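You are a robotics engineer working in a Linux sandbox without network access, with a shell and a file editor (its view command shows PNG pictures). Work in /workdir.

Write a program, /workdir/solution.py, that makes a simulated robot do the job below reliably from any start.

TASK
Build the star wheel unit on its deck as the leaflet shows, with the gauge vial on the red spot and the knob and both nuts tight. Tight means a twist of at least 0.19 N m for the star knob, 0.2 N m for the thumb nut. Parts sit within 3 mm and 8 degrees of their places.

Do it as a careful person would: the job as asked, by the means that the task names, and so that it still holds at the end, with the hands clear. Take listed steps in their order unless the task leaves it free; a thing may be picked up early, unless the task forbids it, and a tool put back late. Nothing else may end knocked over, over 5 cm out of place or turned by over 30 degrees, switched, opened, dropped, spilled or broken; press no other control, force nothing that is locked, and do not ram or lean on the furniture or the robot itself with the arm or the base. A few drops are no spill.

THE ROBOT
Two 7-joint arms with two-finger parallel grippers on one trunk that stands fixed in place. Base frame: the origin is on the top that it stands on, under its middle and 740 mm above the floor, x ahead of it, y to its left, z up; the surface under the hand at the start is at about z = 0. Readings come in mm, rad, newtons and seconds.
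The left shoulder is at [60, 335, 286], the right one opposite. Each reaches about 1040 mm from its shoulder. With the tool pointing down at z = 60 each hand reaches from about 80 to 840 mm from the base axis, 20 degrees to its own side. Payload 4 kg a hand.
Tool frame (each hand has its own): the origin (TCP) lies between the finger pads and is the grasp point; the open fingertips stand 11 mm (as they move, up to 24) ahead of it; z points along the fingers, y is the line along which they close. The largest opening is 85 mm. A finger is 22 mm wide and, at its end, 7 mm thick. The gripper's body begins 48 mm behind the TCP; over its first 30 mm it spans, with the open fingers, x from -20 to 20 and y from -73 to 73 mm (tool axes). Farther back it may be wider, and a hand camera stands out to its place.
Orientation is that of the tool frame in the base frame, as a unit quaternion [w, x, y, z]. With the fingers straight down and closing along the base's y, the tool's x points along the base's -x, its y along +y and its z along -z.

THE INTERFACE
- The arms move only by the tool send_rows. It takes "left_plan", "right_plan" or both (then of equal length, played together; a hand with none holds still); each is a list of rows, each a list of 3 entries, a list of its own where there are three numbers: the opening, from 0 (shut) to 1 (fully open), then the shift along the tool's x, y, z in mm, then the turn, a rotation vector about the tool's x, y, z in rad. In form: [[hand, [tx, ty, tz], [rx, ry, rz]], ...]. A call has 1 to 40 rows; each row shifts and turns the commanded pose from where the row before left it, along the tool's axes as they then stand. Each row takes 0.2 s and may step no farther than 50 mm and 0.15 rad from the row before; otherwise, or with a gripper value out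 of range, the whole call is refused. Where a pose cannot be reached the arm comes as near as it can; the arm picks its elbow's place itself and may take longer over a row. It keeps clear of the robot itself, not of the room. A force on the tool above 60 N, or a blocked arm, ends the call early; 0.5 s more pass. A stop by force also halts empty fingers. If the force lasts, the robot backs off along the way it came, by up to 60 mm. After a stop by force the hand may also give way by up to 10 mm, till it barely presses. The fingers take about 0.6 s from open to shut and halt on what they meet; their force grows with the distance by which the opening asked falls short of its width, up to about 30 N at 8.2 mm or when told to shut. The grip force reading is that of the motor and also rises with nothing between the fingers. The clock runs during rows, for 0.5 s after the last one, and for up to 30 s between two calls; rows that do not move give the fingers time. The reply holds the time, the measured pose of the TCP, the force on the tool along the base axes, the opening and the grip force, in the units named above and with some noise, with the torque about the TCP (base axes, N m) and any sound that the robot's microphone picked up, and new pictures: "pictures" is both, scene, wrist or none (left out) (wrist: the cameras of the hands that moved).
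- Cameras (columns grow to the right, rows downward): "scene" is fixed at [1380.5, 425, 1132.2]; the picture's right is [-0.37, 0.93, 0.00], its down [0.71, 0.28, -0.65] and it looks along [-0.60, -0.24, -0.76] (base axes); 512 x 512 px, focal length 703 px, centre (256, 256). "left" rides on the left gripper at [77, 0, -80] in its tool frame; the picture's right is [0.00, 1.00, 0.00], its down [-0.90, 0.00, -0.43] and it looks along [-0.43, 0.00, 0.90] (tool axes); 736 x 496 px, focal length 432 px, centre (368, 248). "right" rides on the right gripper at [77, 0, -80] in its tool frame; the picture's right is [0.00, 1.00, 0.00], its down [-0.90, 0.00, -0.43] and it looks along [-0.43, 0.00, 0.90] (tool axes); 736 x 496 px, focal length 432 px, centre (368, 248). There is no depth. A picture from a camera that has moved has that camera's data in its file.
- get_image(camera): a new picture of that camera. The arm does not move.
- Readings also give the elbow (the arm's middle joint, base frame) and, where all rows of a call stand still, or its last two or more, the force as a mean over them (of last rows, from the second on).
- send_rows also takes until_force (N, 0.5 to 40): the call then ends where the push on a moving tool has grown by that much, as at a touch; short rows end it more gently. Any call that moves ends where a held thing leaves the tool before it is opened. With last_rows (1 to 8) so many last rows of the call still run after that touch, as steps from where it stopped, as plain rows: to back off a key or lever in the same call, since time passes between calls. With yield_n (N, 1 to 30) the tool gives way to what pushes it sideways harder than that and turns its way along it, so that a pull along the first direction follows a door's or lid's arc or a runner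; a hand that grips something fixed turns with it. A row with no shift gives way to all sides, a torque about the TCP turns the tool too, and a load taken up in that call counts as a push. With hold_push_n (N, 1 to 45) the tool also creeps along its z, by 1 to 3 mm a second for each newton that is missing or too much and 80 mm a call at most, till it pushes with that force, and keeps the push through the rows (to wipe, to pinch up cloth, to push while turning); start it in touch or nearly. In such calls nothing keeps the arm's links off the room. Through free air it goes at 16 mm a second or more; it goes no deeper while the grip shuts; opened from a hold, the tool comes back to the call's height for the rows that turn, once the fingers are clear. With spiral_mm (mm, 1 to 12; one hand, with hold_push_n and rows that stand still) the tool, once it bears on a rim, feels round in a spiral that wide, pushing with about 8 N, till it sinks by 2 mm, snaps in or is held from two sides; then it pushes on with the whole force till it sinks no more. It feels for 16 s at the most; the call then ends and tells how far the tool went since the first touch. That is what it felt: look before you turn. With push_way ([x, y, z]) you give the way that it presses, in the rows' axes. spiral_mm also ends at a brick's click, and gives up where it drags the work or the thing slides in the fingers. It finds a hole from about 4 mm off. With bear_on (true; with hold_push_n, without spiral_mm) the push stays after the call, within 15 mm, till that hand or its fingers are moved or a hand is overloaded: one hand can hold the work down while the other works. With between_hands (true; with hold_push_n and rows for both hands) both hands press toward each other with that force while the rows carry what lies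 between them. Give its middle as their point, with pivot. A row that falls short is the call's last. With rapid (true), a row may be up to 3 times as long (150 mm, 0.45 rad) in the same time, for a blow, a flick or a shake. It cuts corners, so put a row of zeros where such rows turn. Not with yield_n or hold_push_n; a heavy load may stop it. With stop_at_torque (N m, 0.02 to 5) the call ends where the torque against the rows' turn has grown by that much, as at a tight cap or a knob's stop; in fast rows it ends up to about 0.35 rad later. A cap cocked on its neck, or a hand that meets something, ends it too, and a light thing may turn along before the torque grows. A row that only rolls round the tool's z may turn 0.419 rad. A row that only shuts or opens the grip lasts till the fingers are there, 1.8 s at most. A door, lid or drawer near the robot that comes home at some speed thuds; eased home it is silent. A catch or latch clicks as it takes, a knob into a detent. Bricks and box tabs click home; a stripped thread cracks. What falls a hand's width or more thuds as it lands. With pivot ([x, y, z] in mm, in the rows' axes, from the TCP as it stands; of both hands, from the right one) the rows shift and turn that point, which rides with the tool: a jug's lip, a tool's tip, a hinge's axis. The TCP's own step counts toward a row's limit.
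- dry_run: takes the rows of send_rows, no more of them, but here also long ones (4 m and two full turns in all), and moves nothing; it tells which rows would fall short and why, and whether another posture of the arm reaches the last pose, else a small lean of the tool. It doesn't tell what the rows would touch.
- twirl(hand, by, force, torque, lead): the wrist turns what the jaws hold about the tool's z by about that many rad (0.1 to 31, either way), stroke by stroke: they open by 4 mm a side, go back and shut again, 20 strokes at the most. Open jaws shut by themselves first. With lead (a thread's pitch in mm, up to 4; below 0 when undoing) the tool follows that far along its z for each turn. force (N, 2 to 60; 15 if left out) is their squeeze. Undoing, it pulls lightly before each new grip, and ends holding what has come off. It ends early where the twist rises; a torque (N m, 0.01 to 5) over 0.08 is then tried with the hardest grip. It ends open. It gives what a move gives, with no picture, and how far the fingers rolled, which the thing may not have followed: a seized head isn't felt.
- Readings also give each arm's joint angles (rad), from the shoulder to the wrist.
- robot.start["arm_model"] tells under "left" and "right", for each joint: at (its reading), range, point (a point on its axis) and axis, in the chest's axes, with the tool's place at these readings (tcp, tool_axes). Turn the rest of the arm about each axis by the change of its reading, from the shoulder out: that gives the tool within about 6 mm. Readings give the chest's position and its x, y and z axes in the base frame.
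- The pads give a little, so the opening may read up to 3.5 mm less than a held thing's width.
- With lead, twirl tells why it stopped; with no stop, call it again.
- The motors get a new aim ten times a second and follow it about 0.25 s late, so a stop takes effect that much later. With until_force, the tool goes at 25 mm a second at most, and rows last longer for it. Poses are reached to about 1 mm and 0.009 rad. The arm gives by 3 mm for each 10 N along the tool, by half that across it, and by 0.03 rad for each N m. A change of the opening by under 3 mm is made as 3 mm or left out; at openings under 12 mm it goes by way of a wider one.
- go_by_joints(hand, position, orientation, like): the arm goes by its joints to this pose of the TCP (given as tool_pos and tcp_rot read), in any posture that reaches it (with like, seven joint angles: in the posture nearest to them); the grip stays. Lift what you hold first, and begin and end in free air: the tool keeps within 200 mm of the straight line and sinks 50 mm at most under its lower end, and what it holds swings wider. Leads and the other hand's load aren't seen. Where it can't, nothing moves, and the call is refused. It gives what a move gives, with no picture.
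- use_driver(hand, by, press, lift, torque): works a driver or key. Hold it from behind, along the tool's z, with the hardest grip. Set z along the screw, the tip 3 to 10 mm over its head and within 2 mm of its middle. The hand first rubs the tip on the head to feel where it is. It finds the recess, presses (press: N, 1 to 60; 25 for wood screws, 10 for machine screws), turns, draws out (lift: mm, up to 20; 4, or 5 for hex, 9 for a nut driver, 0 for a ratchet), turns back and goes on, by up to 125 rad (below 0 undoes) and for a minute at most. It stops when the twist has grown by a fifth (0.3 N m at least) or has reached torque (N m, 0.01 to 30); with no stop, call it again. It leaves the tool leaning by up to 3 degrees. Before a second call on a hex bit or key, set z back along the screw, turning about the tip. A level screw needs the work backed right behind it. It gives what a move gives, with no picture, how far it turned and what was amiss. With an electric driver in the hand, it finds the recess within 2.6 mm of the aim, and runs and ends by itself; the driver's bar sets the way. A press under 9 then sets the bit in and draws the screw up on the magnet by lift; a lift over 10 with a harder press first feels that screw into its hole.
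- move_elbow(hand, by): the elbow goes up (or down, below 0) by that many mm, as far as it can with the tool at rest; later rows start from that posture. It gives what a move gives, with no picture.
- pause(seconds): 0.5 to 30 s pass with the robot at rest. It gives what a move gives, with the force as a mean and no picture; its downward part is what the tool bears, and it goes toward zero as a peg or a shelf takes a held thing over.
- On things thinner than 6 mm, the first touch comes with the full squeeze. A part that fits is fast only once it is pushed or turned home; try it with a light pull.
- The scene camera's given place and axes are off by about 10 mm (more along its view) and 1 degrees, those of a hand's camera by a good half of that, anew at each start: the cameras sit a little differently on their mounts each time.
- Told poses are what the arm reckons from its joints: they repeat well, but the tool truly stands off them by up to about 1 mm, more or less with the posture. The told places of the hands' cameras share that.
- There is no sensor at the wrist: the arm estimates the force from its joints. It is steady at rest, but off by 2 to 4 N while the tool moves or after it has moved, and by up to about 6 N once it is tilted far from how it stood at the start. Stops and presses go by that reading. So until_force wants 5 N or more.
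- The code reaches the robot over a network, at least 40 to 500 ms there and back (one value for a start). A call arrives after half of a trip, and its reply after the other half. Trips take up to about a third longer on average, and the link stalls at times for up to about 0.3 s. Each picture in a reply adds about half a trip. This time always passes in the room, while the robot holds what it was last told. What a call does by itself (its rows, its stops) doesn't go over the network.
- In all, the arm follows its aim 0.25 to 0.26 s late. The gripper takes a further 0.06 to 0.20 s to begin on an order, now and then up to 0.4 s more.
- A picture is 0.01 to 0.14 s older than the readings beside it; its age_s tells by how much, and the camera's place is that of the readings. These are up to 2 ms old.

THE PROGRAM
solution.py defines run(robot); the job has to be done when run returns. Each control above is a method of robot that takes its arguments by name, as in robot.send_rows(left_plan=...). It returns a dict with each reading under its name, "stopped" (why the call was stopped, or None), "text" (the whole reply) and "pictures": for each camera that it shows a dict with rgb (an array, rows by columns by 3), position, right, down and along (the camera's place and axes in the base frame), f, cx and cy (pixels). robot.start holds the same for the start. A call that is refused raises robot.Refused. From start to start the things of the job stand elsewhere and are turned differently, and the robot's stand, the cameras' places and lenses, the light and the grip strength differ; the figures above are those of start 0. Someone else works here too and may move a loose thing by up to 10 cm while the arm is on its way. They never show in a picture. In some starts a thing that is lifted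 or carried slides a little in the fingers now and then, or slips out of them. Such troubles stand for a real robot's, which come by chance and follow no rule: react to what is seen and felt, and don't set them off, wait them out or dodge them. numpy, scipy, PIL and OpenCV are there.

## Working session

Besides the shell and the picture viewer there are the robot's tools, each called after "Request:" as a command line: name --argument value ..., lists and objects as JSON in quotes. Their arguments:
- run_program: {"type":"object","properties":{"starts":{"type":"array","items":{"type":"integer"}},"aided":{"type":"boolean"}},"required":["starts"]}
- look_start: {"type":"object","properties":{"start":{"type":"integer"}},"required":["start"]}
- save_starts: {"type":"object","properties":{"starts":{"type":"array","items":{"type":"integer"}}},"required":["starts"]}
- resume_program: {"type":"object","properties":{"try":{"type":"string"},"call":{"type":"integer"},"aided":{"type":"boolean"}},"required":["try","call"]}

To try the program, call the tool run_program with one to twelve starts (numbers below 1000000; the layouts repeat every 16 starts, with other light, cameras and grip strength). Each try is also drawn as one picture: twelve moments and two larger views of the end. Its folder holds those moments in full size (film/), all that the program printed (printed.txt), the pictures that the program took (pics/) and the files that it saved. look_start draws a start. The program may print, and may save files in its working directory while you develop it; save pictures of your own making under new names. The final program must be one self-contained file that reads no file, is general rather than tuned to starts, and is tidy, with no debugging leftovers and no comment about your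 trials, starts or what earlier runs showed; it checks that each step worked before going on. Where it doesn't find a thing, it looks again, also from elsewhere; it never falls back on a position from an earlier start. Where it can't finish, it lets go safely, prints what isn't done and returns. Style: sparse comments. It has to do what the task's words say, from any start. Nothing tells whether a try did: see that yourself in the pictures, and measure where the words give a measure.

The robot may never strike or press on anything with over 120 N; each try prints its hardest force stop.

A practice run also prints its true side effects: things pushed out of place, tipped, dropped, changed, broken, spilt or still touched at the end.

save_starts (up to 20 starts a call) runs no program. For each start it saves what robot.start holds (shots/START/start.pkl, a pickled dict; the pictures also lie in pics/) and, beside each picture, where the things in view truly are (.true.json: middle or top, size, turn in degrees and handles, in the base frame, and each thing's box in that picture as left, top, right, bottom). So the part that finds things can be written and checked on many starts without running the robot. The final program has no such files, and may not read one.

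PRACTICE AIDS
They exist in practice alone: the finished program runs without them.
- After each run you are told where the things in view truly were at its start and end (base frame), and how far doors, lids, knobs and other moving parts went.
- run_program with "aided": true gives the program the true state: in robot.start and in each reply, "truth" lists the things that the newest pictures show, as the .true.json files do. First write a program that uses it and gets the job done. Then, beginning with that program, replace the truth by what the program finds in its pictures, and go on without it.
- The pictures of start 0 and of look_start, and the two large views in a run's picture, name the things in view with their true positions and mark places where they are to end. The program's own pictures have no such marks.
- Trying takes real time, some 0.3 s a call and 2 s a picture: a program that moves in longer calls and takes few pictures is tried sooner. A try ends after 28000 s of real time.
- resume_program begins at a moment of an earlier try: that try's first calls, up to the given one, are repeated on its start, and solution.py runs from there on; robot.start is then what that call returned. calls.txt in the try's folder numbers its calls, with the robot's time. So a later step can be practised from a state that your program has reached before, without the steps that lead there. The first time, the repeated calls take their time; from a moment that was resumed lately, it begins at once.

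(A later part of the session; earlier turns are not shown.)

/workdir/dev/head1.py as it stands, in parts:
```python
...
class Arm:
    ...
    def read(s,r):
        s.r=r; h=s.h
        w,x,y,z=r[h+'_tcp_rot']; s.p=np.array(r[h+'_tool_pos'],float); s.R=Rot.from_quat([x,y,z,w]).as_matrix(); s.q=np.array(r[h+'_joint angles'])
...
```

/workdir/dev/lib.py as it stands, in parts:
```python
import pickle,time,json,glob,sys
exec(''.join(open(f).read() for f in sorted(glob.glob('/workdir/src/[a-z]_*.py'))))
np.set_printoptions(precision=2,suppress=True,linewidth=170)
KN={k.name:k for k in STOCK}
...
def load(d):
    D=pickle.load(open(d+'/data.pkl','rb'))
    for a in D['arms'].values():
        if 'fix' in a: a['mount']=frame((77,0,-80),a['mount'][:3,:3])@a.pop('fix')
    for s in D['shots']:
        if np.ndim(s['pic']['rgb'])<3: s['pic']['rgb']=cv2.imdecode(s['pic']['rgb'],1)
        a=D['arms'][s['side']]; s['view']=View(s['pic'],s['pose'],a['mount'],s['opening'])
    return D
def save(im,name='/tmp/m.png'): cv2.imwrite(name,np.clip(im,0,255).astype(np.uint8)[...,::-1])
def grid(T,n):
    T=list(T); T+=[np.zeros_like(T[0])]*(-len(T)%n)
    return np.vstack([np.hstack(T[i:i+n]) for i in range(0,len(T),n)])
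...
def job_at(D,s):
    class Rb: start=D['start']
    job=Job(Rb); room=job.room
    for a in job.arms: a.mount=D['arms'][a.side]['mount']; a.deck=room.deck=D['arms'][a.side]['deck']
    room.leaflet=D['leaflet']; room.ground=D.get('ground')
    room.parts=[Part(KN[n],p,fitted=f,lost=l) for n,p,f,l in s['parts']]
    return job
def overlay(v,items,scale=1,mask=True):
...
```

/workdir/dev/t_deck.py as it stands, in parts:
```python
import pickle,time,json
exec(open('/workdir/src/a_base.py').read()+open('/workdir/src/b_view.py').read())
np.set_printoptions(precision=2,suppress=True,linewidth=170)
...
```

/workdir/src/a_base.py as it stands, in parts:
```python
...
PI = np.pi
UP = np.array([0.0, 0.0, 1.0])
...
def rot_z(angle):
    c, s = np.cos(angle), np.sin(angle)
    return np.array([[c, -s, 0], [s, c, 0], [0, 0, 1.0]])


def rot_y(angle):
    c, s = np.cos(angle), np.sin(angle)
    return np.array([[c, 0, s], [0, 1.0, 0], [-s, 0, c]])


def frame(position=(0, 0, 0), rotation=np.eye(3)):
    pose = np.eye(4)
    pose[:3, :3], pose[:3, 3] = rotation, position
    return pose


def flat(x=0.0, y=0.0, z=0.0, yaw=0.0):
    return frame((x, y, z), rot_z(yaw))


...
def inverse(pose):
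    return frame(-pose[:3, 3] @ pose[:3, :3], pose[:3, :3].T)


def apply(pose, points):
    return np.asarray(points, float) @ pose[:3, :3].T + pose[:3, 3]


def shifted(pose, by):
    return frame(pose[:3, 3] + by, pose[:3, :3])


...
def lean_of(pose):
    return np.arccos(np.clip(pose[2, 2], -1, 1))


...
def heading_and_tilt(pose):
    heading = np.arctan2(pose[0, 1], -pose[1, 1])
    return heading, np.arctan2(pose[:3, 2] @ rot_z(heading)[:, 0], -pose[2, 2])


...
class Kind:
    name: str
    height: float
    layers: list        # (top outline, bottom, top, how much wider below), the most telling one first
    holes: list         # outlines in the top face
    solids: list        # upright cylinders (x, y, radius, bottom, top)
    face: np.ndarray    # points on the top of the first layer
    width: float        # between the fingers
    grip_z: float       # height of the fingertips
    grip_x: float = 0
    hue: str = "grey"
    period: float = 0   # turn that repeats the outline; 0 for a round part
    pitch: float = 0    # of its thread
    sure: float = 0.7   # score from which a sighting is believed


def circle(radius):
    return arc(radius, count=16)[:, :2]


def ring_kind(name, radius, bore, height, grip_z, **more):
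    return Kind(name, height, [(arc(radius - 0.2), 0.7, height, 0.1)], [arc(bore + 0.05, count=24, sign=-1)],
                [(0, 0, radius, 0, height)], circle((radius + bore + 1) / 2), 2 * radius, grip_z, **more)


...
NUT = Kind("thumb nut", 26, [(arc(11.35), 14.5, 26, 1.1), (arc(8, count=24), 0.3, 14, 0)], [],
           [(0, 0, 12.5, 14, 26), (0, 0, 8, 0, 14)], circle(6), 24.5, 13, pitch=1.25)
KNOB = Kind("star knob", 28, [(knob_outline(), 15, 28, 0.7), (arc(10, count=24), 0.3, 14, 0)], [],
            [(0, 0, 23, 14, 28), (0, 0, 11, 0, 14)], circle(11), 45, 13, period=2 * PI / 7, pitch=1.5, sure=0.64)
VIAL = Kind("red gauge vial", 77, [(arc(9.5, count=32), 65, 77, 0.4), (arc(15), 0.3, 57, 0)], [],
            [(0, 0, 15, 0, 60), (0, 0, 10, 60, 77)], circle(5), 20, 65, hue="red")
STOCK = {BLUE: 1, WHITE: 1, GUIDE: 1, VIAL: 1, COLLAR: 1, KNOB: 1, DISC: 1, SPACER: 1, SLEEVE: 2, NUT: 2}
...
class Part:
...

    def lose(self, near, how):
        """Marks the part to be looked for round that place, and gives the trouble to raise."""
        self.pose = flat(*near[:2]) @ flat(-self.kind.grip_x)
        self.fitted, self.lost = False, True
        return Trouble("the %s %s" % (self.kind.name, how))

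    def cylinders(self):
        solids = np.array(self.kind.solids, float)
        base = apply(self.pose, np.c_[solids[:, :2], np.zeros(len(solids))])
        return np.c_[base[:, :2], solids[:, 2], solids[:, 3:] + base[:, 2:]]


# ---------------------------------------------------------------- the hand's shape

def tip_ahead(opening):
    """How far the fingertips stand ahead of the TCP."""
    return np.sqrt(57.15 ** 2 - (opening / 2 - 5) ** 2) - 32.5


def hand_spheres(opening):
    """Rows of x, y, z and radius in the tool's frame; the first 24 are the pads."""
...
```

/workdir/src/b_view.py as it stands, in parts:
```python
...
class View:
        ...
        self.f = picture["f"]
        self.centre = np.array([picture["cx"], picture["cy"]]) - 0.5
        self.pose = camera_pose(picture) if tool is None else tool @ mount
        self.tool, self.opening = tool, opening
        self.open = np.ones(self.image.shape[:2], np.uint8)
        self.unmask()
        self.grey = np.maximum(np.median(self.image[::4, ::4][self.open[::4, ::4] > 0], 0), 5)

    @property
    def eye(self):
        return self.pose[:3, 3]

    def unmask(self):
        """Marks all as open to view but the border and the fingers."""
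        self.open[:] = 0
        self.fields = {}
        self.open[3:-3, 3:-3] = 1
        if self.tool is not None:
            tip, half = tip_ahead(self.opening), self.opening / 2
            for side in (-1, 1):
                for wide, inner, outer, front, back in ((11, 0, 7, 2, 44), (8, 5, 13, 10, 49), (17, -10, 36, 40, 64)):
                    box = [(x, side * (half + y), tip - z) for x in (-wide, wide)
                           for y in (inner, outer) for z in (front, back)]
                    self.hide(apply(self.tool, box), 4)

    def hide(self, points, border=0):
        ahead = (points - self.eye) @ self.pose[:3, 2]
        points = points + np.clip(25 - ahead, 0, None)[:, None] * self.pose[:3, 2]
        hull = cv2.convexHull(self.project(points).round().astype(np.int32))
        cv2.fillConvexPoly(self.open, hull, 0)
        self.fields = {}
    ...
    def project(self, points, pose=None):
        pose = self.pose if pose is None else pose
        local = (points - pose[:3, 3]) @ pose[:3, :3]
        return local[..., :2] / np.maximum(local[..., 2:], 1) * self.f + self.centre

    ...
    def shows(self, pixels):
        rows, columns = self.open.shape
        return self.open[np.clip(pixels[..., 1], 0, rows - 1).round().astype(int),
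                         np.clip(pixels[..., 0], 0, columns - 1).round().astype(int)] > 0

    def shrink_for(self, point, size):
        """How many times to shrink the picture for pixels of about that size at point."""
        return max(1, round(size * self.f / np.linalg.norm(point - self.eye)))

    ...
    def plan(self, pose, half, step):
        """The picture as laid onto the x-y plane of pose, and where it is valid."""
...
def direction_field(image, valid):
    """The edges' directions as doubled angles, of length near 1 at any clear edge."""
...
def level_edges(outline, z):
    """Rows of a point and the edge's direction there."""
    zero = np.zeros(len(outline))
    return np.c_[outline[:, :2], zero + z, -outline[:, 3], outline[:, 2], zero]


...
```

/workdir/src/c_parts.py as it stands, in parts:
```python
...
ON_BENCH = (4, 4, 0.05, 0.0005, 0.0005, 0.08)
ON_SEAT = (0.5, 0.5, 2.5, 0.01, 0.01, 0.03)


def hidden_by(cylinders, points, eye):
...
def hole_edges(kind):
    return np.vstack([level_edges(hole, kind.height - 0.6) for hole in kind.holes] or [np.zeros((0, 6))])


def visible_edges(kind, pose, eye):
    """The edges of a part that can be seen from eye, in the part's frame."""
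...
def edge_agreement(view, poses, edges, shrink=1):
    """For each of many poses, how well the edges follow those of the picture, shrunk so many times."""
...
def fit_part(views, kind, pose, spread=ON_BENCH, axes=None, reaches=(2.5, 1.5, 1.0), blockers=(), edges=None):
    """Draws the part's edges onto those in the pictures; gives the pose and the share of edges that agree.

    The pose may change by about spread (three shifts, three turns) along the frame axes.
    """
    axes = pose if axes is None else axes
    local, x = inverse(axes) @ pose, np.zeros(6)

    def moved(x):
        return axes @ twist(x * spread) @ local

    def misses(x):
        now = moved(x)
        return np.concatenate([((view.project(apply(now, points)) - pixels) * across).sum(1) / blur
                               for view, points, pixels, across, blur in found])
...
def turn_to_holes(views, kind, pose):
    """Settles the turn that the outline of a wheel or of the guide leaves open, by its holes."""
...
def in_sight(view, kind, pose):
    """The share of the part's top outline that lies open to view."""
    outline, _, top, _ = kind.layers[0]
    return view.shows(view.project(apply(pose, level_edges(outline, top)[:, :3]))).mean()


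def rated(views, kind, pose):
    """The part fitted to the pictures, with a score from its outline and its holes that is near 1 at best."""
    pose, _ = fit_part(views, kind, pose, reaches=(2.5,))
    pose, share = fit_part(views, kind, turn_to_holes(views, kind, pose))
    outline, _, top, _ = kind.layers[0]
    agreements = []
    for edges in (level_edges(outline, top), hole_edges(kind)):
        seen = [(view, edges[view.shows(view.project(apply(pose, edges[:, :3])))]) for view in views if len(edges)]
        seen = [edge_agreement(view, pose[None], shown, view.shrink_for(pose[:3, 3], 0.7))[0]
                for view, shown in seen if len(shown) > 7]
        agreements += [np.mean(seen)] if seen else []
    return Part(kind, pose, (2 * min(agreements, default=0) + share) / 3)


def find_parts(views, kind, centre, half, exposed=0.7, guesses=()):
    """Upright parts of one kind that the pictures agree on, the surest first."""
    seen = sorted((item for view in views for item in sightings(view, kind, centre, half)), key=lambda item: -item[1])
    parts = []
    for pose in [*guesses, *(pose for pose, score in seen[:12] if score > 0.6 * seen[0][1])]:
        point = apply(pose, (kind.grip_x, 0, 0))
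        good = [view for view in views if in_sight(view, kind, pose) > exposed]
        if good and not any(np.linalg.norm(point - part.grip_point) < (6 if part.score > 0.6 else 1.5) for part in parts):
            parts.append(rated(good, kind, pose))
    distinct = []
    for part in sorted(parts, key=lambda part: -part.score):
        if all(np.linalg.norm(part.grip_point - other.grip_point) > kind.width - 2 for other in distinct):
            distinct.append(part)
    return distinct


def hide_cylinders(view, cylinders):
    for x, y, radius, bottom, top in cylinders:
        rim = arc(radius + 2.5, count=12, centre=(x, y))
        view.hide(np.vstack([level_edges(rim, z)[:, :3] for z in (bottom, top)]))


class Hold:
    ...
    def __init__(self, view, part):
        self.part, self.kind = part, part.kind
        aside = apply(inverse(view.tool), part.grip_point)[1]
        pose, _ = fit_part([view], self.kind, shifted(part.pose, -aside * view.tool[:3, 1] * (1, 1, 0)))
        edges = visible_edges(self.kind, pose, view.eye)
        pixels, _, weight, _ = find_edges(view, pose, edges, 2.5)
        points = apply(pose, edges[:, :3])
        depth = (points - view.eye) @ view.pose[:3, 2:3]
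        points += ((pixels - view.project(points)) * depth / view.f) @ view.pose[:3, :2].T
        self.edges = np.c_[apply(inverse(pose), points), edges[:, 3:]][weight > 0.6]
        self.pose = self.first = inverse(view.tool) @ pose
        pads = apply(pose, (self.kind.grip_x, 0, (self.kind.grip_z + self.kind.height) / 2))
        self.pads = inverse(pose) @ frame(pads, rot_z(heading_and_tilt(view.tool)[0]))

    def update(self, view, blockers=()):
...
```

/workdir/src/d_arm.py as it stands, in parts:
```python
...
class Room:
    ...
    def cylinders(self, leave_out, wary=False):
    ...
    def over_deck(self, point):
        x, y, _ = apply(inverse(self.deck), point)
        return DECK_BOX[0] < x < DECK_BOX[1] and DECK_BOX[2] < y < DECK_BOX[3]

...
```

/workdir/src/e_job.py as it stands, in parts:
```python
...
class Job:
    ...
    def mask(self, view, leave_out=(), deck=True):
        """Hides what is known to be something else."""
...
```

```bash
cd /workdir; cp -r src /tmp/src_v1; cat > /tmp/ed.py <<'E'
def sub(path,a,b):
    path='/workdir/'+path; s=open(path).read(); assert s.count(a)==1,(path,s.count(a),a); open(path,'w').write(s.replace(a,b))
def between(path,a,b,new):
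    path='/workdir/'+path; s=open(path).read(); assert s.count(a)==1,(path,s.count(a),a); i=s.index(a); j=s.index(b,i) if b else len(s); open(path,'w').write(s[:i]+new+s[j:])
A,B,C,D,J='src/a_base.py','src/b_view.py','src/c_parts.py','src/d_arm.py','src/e_job.py'
E
cp /tmp/ed.py dev/ed.py; python - <<'E'
exec(open('/workdir/dev/ed.py').read())
sub(A,'''    sure: float = 0.7   # score from which a sighting is believed
''','''    sure: float = 0.7   # score from which a sighting is believed
    leans: tuple = ()   # in which it can come to rest, other than upright
''')
sub(A,'''2 * radius, grip_z, **more)''','''2 * radius, grip_z, leans=(PI / 2,), **more)''')
sub(A,'''circle(6), 24.5, 13, pitch=1.25)''','''circle(6), 24.5, 13, pitch=1.25, leans=(1.26, PI / 2, PI))''')
sub(A,'''period=2 * PI / 7, pitch=1.5, sure=0.64)''','''period=2 * PI / 7, pitch=1.5, sure=0.64,
            leans=(0.95, PI / 2, PI))''')
sub(A,'''20, 65, hue="red")''','''20, 65, hue="red", leans=(PI / 2,))''')
between(A,'''    @property
    def grip_point(self):''','''    def lose(''','''    @property
    def upright(self):
        return lean_of(self.pose) < 0.06

    @property
    def pinch(self):
        """The middle of what the fingers take hold of."""
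        return apply(self.pose, (self.kind.grip_x, 0, (self.kind.grip_z + self.kind.height) / 2))

    @property
    def grip_point(self):
        """The point under the pinch, level with the part's lowest point."""
        return np.r_[self.pinch[:2], self.cylinders()[:, 3].min()]

''')
between(A,'''    def cylinders(self):''','''

# ---------------------------------------------------------------- the hand's shape''','''    def cylinders(self):
        """Upright cylinders round the part."""
        x, y, radius, bottom, top = np.array(self.kind.solids, float).T
        middles, half = apply(self.pose, np.c_[x, y, (bottom + top) / 2]), (top - bottom) / 2
        slant = np.hypot(*self.pose[:2, 2])
        reach = half * abs(self.pose[2, 2]) + radius * slant
        return np.c_[middles[:, :2], np.hypot(radius, half * slant), middles[:, 2] - reach, middles[:, 2] + reach]


def resting(kind, lean):
    """The pose of a part that rests with that lean on the x-y plane, with its middle over the origin."""
    part = Part(kind, frame(rotation=rot_y(lean) @ rot_z(kind.period / 2)))
    return shifted(part.pose, (-np.sin(lean) * kind.height / 2, 0, -part.grip_point[2]))
''')
sub(C,'''ON_SEAT = (0.5, 0.5, 2.5, 0.01, 0.01, 0.03)
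''','''ON_SEAT = (0.5, 0.5, 2.5, 0.01, 0.01, 0.03)
ANYHOW = (4, 4, 4, 0.15, 0.15, 0.1)
''')
sub(C,'''    The pose may change by about spread (three shifts, three turns) along the frame axes.
    """
    axes = pose if axes is None else axes
''','''    The pose may change by about spread (three shifts, three turns) along axes, which are level unless given.
    """
    axes = frame(pose[:3, 3]) if axes is None else axes
''')
between(C,'def rated(','def find_parts(','''def rated(views, kind, pose, spread=ON_BENCH):
    """The part fitted to the pictures, with a score from its outline and its holes that is near 1 at best."""
    pose, _ = fit_part(views, kind, pose, spread, reaches=(2.5,) if spread is ON_BENCH else (5, 4, 2.5))
    pose, share = fit_part(views, kind, turn_to_holes(views, kind, pose), spread)
    outline, _, top, _ = kind.layers[0]
    if lean_of(pose) < 0.6:
        groups = [[level_edges(outline, top)] * len(views), [hole_edges(kind)] * len(views)]
    else:
        groups = [[visible_edges(kind, pose, view.eye) for view in views]]
    agreements = []
    for group in groups:
        seen = [(view, edges[view.shows(view.project(apply(pose, edges[:, :3])))]) for view, edges in zip(views, group)]
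        seen = [edge_agreement(view, pose[None], shown, view.shrink_for(pose[:3, 3], 0.7))[0]
                for view, shown in seen if len(shown) > 7]
        agreements += [np.mean(seen)] if seen else []
    return Part(kind, pose, (2 * min(agreements, default=0) + share) / 3)


''')
sub(C,'''def hide_cylinders(''','''def busy_places(view, centre, half, size, count):
    """Where on the level of centre the picture shows the most edges within about size."""
    step = 1.5
    image, valid = view.plan(flat(*centre), half, step)
    if not valid.any():
        return []
    edges = np.hypot(*direction_field(image, cv2.erode(valid, np.ones((3, 3))))) ** 2
    near, wide = (cv2.GaussianBlur(edges, (0, 0), k * size / step) for k in (0.3, 0.9))
    busy, places = near - wide, []
    while len(places) < count and busy.max() > 0.03:
        row, column = np.unravel_index(busy.argmax(), busy.shape)
        places.append(centre + (np.array([column, row, len(busy) // 2]) - len(busy) // 2) * step)
        cv2.circle(busy, (int(column), int(row)), int(0.6 * size / step), 0, -1)
    return places


def find_tumbled(views, kind, centre, half):
    """Parts of one kind that lie on their side or upside down at the level of centre, the surest first."""
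    size = max(kind.width, kind.height)
    steps = np.arange(-0.36 * size, 0.36 * size, 1.4)
    shifts = np.array([flat(x, y) for x in steps for y in steps])
    seen = []
    for view in views:
        for place in busy_places(view, centre + UP * kind.width / 2, half, size, 4):
            matches = []
            for lean in kind.leans:
                turn = 2 * PI if lean < PI else kind.period
                for yaw in np.linspace(0, turn, 1 + int(turn * size / 7), endpoint=False):
                    pose = flat(*place[:2], centre[2], yaw) @ resting(kind, lean)
                    edges = visible_edges(kind, pose, view.eye)
                    scores = edge_agreement(view, shifts @ pose, edges[::1 + len(edges) // 50], view.shrink_for(place, 1.3))
                    matches.append((scores.max(), shifts[scores.argmax()] @ pose))
            seen += sorted(matches, key=lambda match: -match[0])[:4]
    parts = []
    for _, pose in sorted(seen, key=lambda match: -match[0])[:16]:
        good = [view for view in views if in_sight(view, kind, pose) > 0.7]
        parts += [rated(good, kind, pose)] if good else []
    return sorted(parts, key=lambda part: -part.score)


def hide_cylinders(''')
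sub(C,'''        pads = apply(pose, (self.kind.grip_x, 0, (self.kind.grip_z + self.kind.height) / 2))
        self.pads = inverse(pose) @ frame(pads, rot_z(heading_and_tilt(view.tool)[0]))
''','''        self.pads = inverse(pose) @ frame(Part(self.kind, pose).pinch, rot_z(heading_and_tilt(view.tool)[0]))
''')
E
cat > dev/t_tumble.py <<'E'
exec(open('/workdir/dev/lib.py').read())
T=[]
for r,name in (('023_start48','steel sleeve'),('023_start49','thumb nut'),('023_start51','thumb nut'),('023_start62','thumb nut'),('023_start63','thumb nut'),('023_start63','black spacer'),('023_start51','bronze collar')):
    D=load('/workdir/runs/'+r); k=KN[name]
    S=[s for s in D['shots'] if s['tag']=='seek' and any(q[3] and q[0]==name for q in s['parts'])][:3]
    job=job_at(D,S[0]); near=[p for p in job.room.parts if p.lost][0].grip_point; near[2]=job.room.deck[2,3]-12
    t=min([t for t in S[-1]['truth'] if t['name']==name],key=lambda t:np.linalg.norm(t['centre']-near)); print(r,name,t['centre'],t['tilt'],len(S))
    for n in range(1,len(S)+1):
        V=[s['view'] for s in S[:n]]; t0=time.time(); out=[]
        for lvl in (0,12):
            M=[job.mask(v,deck=not lvl) for v in V]
            for f in (find_parts,find_tumbled):
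                P=[p for p in f(M,k,near+lvl*UP,150) if job.room.over_deck(p.grip_point)==bool(lvl)]
                out+=P[:3]
        out.sort(key=lambda p:-p.score)
        print('  ',n,'%.1fs'%(time.time()-t0),' | '.join('%.2f %s %.0f'%(p.score,apply(p.pose,(0,0,k.height/2)).round(),np.degrees(lean_of(p.pose))) for p in out[:5]))
    if n>1:
        for p in out[:2]:
            q=rated([v for v in M if in_sight(v,k,p.pose)>.7],k,p.pose,ANYHOW); print('      anyhow %.2f %s %.0f'%(q.score,apply(q.pose,(0,0,k.height/2)),np.degrees(lean_of(q.pose))))
    for v in (V*3)[:3]:
        im=overlay(v,[(k,out[0].pose,(255,0,0))],3); c=(v.project(np.array(t['centre']))*3).astype(int); im=cv2.copyMakeBorder(im,110,110,110,110,0); T.append(im[c[1]:c[1]+220,c[0]:c[0]+220])
save(grid([x for x in T if x.shape==(220,220,3)],6))
E
python dev/t_tumble.py
```

```text
023_start48 steel sleeve [652.0, -134.0, 10.0] 90 3
   1 0.5s 0.67 [ 649. -137.   10.] 90 | 0.66 [ 649. -138.   10.] 90 | 0.65 [ 650. -134.   10.] 90 | 0.52 [496. -80.  22.] 90 | 0.51 [702. -80.  22.] 90
   2 1.0s 0.63 [ 652. -138.   10.] 90 | 0.62 [ 652. -138.   10.] 90 | 0.62 [ 650. -134.   10.] 90 | 0.53 [703. -80.  22.] 90 | 0.53 [703. -80.  22.] 90
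   3 1.5s 0.63 [ 650. -134.   10.] 90 | 0.63 [ 650. -134.   10.] 90 | 0.63 [ 650. -134.   10.] 90 | 0.53 [702. -80.  22.] 90 | 0.52 [497. -80.  22.] 90
      anyhow 0.61 [ 649.59 -133.52   19.46] 86
      anyhow 0.62 [ 649.73 -133.62   18.47] 86
023_start49 thumb nut [448.0, 105.0, 25.0] 180 3
   1 1.0s 0.61 [449. 103.  26.] 0 | 0.49 [444. 105.  24.] 72 | 0.45 [444. 105.  24.] 72 | 0.45 [450.  99.  26.] 180 | 0.35 [441. -60.  26.] 0
   2 1.8s 0.65 [450. 103.  26.] 0 | 0.49 [450. 100.  26.] 180 | 0.48 [449. 104.  26.] 180 | 0.47 [445. 106.  24.] 72 | 0.35 [441. -60.  26.] 0
   3 2.5s 0.60 [450. 103.  26.] 0 | 0.51 [450. 100.  26.] 180 | 0.48 [449. 104.  26.] 180 | 0.45 [444. 106.  24.] 72 | 0.36 [441. -60.  26.] 0
      anyhow 0.79 [449.24 103.23  34.76] 10
      anyhow 0.61 [447.9  103.53  23.37] 169
023_start51 thumb nut [570.0, 116.0, 24.0] 72 3
   1 0.9s 0.62 [569. 116.  24.] 72 | 0.40 [609. -65.  26.] 0 | 0.35 [619. 112.  12.] 72 | 0.35 [569. 117.  24.] 72 | 0.35 [578. 110.  26.] 0
   2 3.2s 0.62 [569. 116.  24.] 72 | 0.62 [569. 116.  24.] 72 | 0.41 [570. 119.  24.] 72 | 0.38 [609. -63.  26.] 0 | 0.36 [613. 118.  26.] 0
   3 4.5s 0.58 [569. 116.  24.] 72 | 0.58 [569. 116.  24.] 72 | 0.57 [569. 116.  24.] 72 | 0.39 [619. 113.  12.] 72 | 0.36 [613. 118.  26.] 0
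      anyhow 0.59 [569.32 116.26  20.2 ] 73
      anyhow 0.59 [569.32 116.26  20.2 ] 73
023_start62 thumb nut [556.0, 44.0, 25.0] 180 3
   1 1.5s 0.37 [567.  48.  25.] 90 | 0.36 [562.  44.  25.] 90 | 0.36 [564.  46.  25.] 90 | 0.34 [492. -59.  25.] 0 | 0.29 [518. -64.  25.] 0
   2 2.0s 0.39 [566.  47.  25.] 90 | 0.39 [492. -62.  25.] 0 | 0.32 [562.  43.  25.] 90 | 0.31 [492. 117.  24.] 72 | 0.29 [518. -64.  25.] 0
   3 2.9s 0.73 [558.  43.  25.] 180 | 0.39 [373. -17.  12.] 72 | 0.38 [492. -65.  25.] 0 | 0.32 [492. 117.  24.] 72 | 0.31 [492. 118.  24.] 72
      anyhow 0.79 [558.41  43.04  29.35] 177
      anyhow 0.37 [373.1  -16.97  12.01] 74
023_start63 thumb nut [440.0, -148.0, 13.0] 0 1
   1 1.1s 0.93 [ 441. -148.   13.] 0 | 0.61 [ 441. -150.   13.] 180 | 0.61 [ 441. -150.   13.] 180 | 0.60 [ 441. -150.   13.] 180 | 0.39 [425. -64.  25.] 180
023_start63 black spacer [478.0, -73.0, 7.0] 0 1
   1 1.0s 0.80 [477. -73.   7.] 0 | 0.55 [430. -28.  31.] 90 | 0.52 [430.  -1.  31.] 90 | 0.51 [431.  -1.  31.] 90 | 0.32 [501. -81.  19.] 90
023_start51 bronze collar [465.0, 265.0, 5.0] 0 1
   1 1.2s 0.96 [465. 264.   6.] 0 | 0.36 [447. 259.  22.] 90 | 0.34 [476. 249.  22.] 90 | 0.34 [450. 271.  22.] 90
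```

View /tmp/m.png

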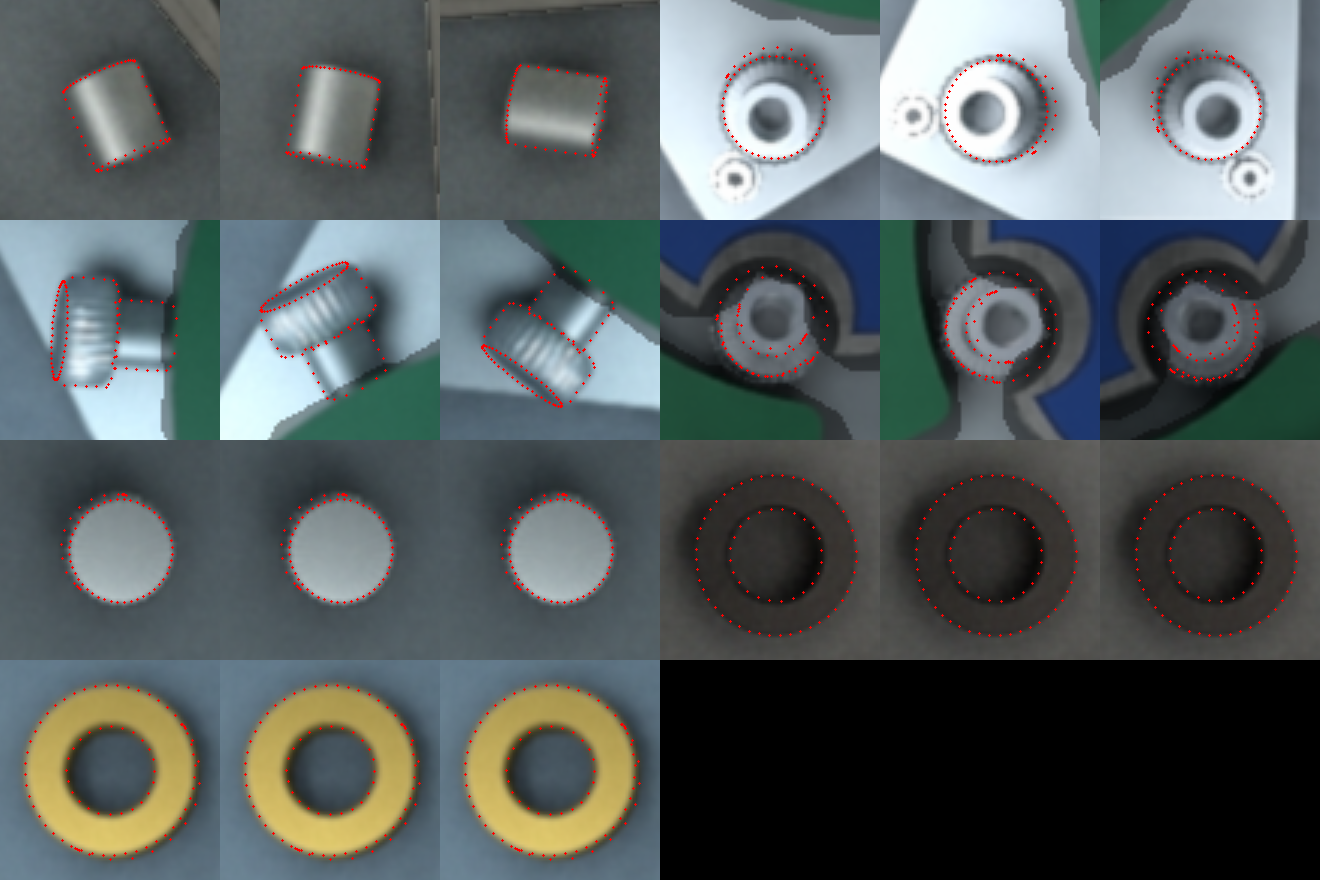

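```bash
cd /workdir; wc -l src/*.py dev/*.py dev/*.sh; cat src/a_base.py
```

```text
   263 src/a_base.py
   261 src/b_view.py
   266 src/c_parts.py
   451 src/d_arm.py
   424 src/e_job.py
    13 dev/ba0.py
    57 dev/ba1.py
     5 dev/ed.py
    36 dev/head0.py
    43 dev/head1.py
    41 dev/lib.py
    66 dev/meas.py
    18 dev/meas2.py
    13 dev/sc.py
    11 dev/t1.py
    17 dev/t2.py
    12 dev/t3.py
    27 dev/t_acc.py
    30 dev/t_after.py
    10 dev/t_deck.py
    36 dev/t_dims.py
    17 dev/t_find.py
    23 dev/t_hold.py
    21 dev/t_hover.py
    17 dev/t_plan.py
    22 dev/t_tumble.py
    59 dev/v0.py
    31 dev/x_a.py
    77 dev/x_b.py
    84 dev/x_c.py
    42 dev/x_collect.py
    25 dev/x_d.py
    26 dev/x_e1.py
    17 dev/x_e2.py
    79 dev/x_log.py
    36 dev/x_spiral.py
     2 dev/build.sh
     2 dev/lg.sh
  2680 total
"""Builds the star wheel unit on its deck, in the order of the leaflet.

Lengths are in mm and angles in rad. Poses are 4 x 4 matrices in the base frame.
"""
from dataclasses import dataclass
from itertools import permutations

import cv2
import numpy as np
from scipy.optimize import least_squares
from scipy.spatial.transform import Rotation

PI = np.pi
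UP = np.array([0.0, 0.0, 1.0])


class Trouble(Exception):
    """A step that could not be done."""


# ---------------------------------------------------------------- geometry

def wrap(angle, period=2 * PI):
    return (angle + period / 2) % period - period / 2


def rot_z(angle):
    c, s = np.cos(angle), np.sin(angle)
    return np.array([[c, -s, 0], [s, c, 0], [0, 0, 1.0]])


def rot_y(angle):
    c, s = np.cos(angle), np.sin(angle)
    return np.array([[c, 0, s], [0, 1.0, 0], [-s, 0, c]])


def frame(position=(0, 0, 0), rotation=np.eye(3)):
    pose = np.eye(4)
    pose[:3, :3], pose[:3, 3] = rotation, position
    return pose


def flat(x=0.0, y=0.0, z=0.0, yaw=0.0):
    return frame((x, y, z), rot_z(yaw))


def twist(six):
    return frame(six[:3], Rotation.from_rotvec(six[3:]).as_matrix())


def inverse(pose):
    return frame(-pose[:3, 3] @ pose[:3, :3], pose[:3, :3].T)


def apply(pose, points):
    return np.asarray(points, float) @ pose[:3, :3].T + pose[:3, 3]


def shifted(pose, by):
    return frame(pose[:3, 3] + by, pose[:3, :3])


def yaw_of(pose):
    return np.arctan2(pose[1, 0] - pose[0, 1], pose[0, 0] + pose[1, 1])


def lean_of(pose):
    return np.arccos(np.clip(pose[2, 2], -1, 1))


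def apart(a, b):
    return np.hypot(*(a[:2, 3] - b[:2, 3]))


def aim(heading, tilt):
    """Tool axes with the camera toward heading and the fingers leaning that way by tilt."""
    return rot_z(heading) @ rot_y(-tilt) @ np.diag([1.0, -1.0, -1.0])


def heading_and_tilt(pose):
    heading = np.arctan2(pose[0, 1], -pose[1, 1])
    return heading, np.arctan2(pose[:3, 2] @ rot_z(heading)[:, 0], -pose[2, 2])


def polar(radius, angle):
    return np.stack([radius * np.cos(angle), radius * np.sin(angle)], -1)


# ---------------------------------------------------------------- the parts

def arc(radius, start=0.0, end=2 * PI, count=48, centre=(0, 0), sign=1):
    """A piece of outline, as rows of x, y and the outward normal."""
    angles = start + (np.arange(count) + 0.5) / count * (end - start)
    return np.c_[polar(radius, angles) + centre, polar(sign, angles)]


def segment(a, b, count):
    a, b = np.array(a, float), np.array(b, float)
    normal = (b - a)[::-1] * (1, -1) / np.linalg.norm(b - a)
    return np.c_[a + np.linspace(0.08, 0.92, count)[:, None] * (b - a), np.tile(normal, (count, 1))]


def rectangle(x0, x1, y0, y1, count):
    corners = [(x0, y0), (x1, y0), (x1, y1), (x0, y1)]
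    return np.vstack([segment(corners[i - 1], corners[i], count) for i in range(4)])


def star_outline():
    pieces = []
    for a in np.arange(8) * PI / 4:
        pieces += [arc(66, a + 0.27, a + PI / 4 - 0.27, 5),
                   arc(15.65, a + PI - 1.45, a + PI + 1.45, 11, polar(64, a), -1)]
    return np.vstack(pieces)


def guide_outline():
    return np.vstack([arc(120, -0.93, 0.93, 44), arc(79.7, -0.92, 0.92, 32, sign=-1),
                      segment(polar(120, 0.979), polar(80, 0.979), 8),
                      segment(polar(80, -0.979), polar(120, -0.979), 8)])


def knob_outline():
    angles = np.arange(70) * 2 * PI / 70
    points = polar(20.7 + 1.9 * np.cos(7 * angles), angles)
    normals = (np.roll(points, -1, 0) - np.roll(points, 1, 0))[:, ::-1] * (1, -1)
    return np.c_[points, normals / np.linalg.norm(normals, axis=1, keepdims=True)]


# The deck's frame lies on its top at the shaft, with x toward the red spot.
DECK_TOP = 12.0
SPOT = np.array([64.0, 0.0])
STUDS = polar(104.0, np.radians([44.0, -44.0]))
SHAFT_TOP, STUD_TOP = 88.0, 46.0
DECK_BOX = (-84.4, 134.1, -124.2, 124.2)
DECK_EDGES = rectangle(*DECK_BOX, 30)
SPOT_EDGES = arc(15.25, count=60, centre=SPOT)
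LABEL_EDGES = rectangle(-82.1, -65.85, 25.0, 95.05, 10)

# The leaflet's frame lies at the middle of its foot, with x toward the deck.
LEAFLET_HALF, LEAFLET_RUN, LEAFLET_TOP, LEAFLET_DEPTH = 212.0, 154.0, 265.0, 195.0


@dataclass(eq=False)
class Kind:
    name: str
    height: float
    layers: list        # (top outline, bottom, top, how much wider below), the most telling one first
    holes: list         # outlines in the top face
    solids: list        # upright cylinders (x, y, radius, bottom, top)
    face: np.ndarray    # points on the top of the first layer
    width: float        # between the fingers
    grip_z: float       # height of the fingertips
    grip_x: float = 0
    hue: str = "grey"
    period: float = 0   # turn that repeats the outline; 0 for a round part
    pitch: float = 0    # of its thread
    sure: float = 0.7   # score from which a sighting is believed
    leans: tuple = ()   # in which it can come to rest, other than upright


def circle(radius):
    return arc(radius, count=16)[:, :2]


def ring_kind(name, radius, bore, height, grip_z, **more):
    return Kind(name, height, [(arc(radius - 0.2), 0.7, height, 0.1)], [arc(bore + 0.05, count=24, sign=-1)],
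                [(0, 0, radius, 0, height)], circle((radius + bore + 1) / 2), 2 * radius, grip_z, leans=(PI / 2,), **more)


def wheel_kind(name, hue):
    teeth = [(*polar(55, a), 12.5, 0, 10) for a in (np.arange(8) + 0.5) * PI / 4]
    return Kind(name, 22, [(star_outline(), 0, 10, 0), (arc(21.85), 10, 22, 0.1)],
                [rectangle(-8.3, 8.3, -8.3, 8.3, 6) * (1, 1, -1, -1)],
                [(0, 0, 49, 0, 10), (0, 0, 22, 10, 22), *teeth], circle(41), 44, 12, hue=hue, period=PI / 4)


COLLAR = ring_kind("bronze collar", 21, 10.75, 10, 1.8, hue="yellow")
SPACER = ring_kind("black spacer", 19, 10.75, 14, 2.5, sure=0.6)
DISC = ring_kind("clamp disc", 21, 5.25, 10, 1.8)
SLEEVE = ring_kind("steel sleeve", 10, 5.25, 22, 6, sure=0.8)
WHITE = wheel_kind("white star wheel", "grey")
BLUE = wheel_kind("blue star wheel", "blue")
GUIDE = Kind("curved guide", 12, [(guide_outline(), 0, 12, 0)],
             [arc(5.1, count=16, centre=stud, sign=-1) for stud in STUDS],
             [(*polar(100, a), 21, 0, 12) for a in np.linspace(-0.85, 0.85, 13)],
             arc(100, -0.65, 0.65, 16)[:, :2], 40.5, 2, grip_x=99.6, hue="green", period=2 * PI)
NUT = Kind("thumb nut", 26, [(arc(11.35), 14.5, 26, 1.1), (arc(8, count=24), 0.3, 14, 0)], [],
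           [(0, 0, 12.5, 14, 26), (0, 0, 8, 0, 14)], circle(6), 24.5, 13, pitch=1.25, leans=(1.26, PI / 2, PI))
KNOB = Kind("star knob", 28, [(knob_outline(), 15, 28, 0.7), (arc(10, count=24), 0.3, 14, 0)], [],
            [(0, 0, 23, 14, 28), (0, 0, 11, 0, 14)], circle(11), 45, 13, period=2 * PI / 7, pitch=1.5, sure=0.64,
            leans=(0.95, PI / 2, PI))
VIAL = Kind("red gauge vial", 77, [(arc(9.5, count=32), 65, 77, 0.4), (arc(15), 0.3, 57, 0)], [],
            [(0, 0, 15, 0, 60), (0, 0, 10, 60, 77)], circle(5), 20, 65, hue="red", leans=(PI / 2,))
STOCK = {BLUE: 1, WHITE: 1, GUIDE: 1, VIAL: 1, COLLAR: 1, KNOB: 1, DISC: 1, SPACER: 1, SLEEVE: 2, NUT: 2}


@dataclass(eq=False)
class Part:
    kind: Kind
    pose: np.ndarray
    score: float = 0
    fitted: bool = False
    lost: bool = False

    @property
    def upright(self):
        return lean_of(self.pose) < 0.06

    @property
    def pinch(self):
        """The middle of what the fingers take hold of."""
        return apply(self.pose, (self.kind.grip_x, 0, (self.kind.grip_z + self.kind.height) / 2))

    @property
    def grip_point(self):
        """The point under the pinch, level with the part's lowest point."""
        return np.r_[self.pinch[:2], self.cylinders()[:, 3].min()]

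    def lose(self, near, how):
        """Marks the part to be looked for round that place, and gives the trouble to raise."""
        self.pose = flat(*near[:2]) @ flat(-self.kind.grip_x)
        self.fitted, self.lost = False, True
        return Trouble("the %s %s" % (self.kind.name, how))

    def cylinders(self):
        """Upright cylinders round the part."""
        x, y, radius, bottom, top = np.array(self.kind.solids, float).T
        middles, half = apply(self.pose, np.c_[x, y, (bottom + top) / 2]), (top - bottom) / 2
        slant = np.hypot(*self.pose[:2, 2])
        reach = half * abs(self.pose[2, 2]) + radius * slant
        return np.c_[middles[:, :2], np.hypot(radius, half * slant), middles[:, 2] - reach, middles[:, 2] + reach]


def resting(kind, lean):
    """The pose of a part that rests with that lean on the x-y plane, with its middle over the origin."""
    part = Part(kind, frame(rotation=rot_y(lean) @ rot_z(kind.period / 2)))
    return shifted(part.pose, (-np.sin(lean) * kind.height / 2, 0, -part.grip_point[2]))


# ---------------------------------------------------------------- the hand's shape

def tip_ahead(opening):
    """How far the fingertips stand ahead of the TCP."""
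    return np.sqrt(57.15 ** 2 - (opening / 2 - 5) ** 2) - 32.5


def hand_spheres(opening):
    """Rows of x, y, z and radius in the tool's frame; the first 24 are the pads."""
    tip, half = tip_ahead(opening), opening / 2
    pad = [(x, half + 3.5, tip - back, 3.5) for x in (-7.5, 0, 7.5) for back in (3.5, 13, 24, 35)]
    finger = [(0, half + 6.5, tip - back, 6.5) for back in (18, 27, 36)]
    finger += [(x, half + out, tip - 51, 9) for x in (-7, 7) for out in (3, 14, 26)]
    for k in (0.33, 0.66, 1):
        z = tip - 53 + k * (-29 - tip)
        finger += [(0, half + 26 + k * (36 - half), z, 10)]
        finger += [(x, half + 3 + k * (10 - half), z, 7) for x in (-12, 12)]
    body = [(x, y, -60, 10) for x in (-8, 8) for y in (-12, 0, 12)]
    body += [(0, -22, -84, 22), (0, 22, -84, 22), (0, 0, -128, 42), (0, 0, -170, 42), (0, 0, -215, 45),
             (0, 0, -260, 48), (0, 0, -310, 55), (82, 0, -103, 24), (50, 0, -120, 12), (62, -24, -160, 27),
             (62, 24, -160, 27), (-44, 0, -98, 19), (-44, 0, -115, 19)]
    mirror = (1, -1, 1, 1)
    return np.vstack([pad, np.multiply(pad, mirror), finger, np.multiply(finger, mirror), body])
```

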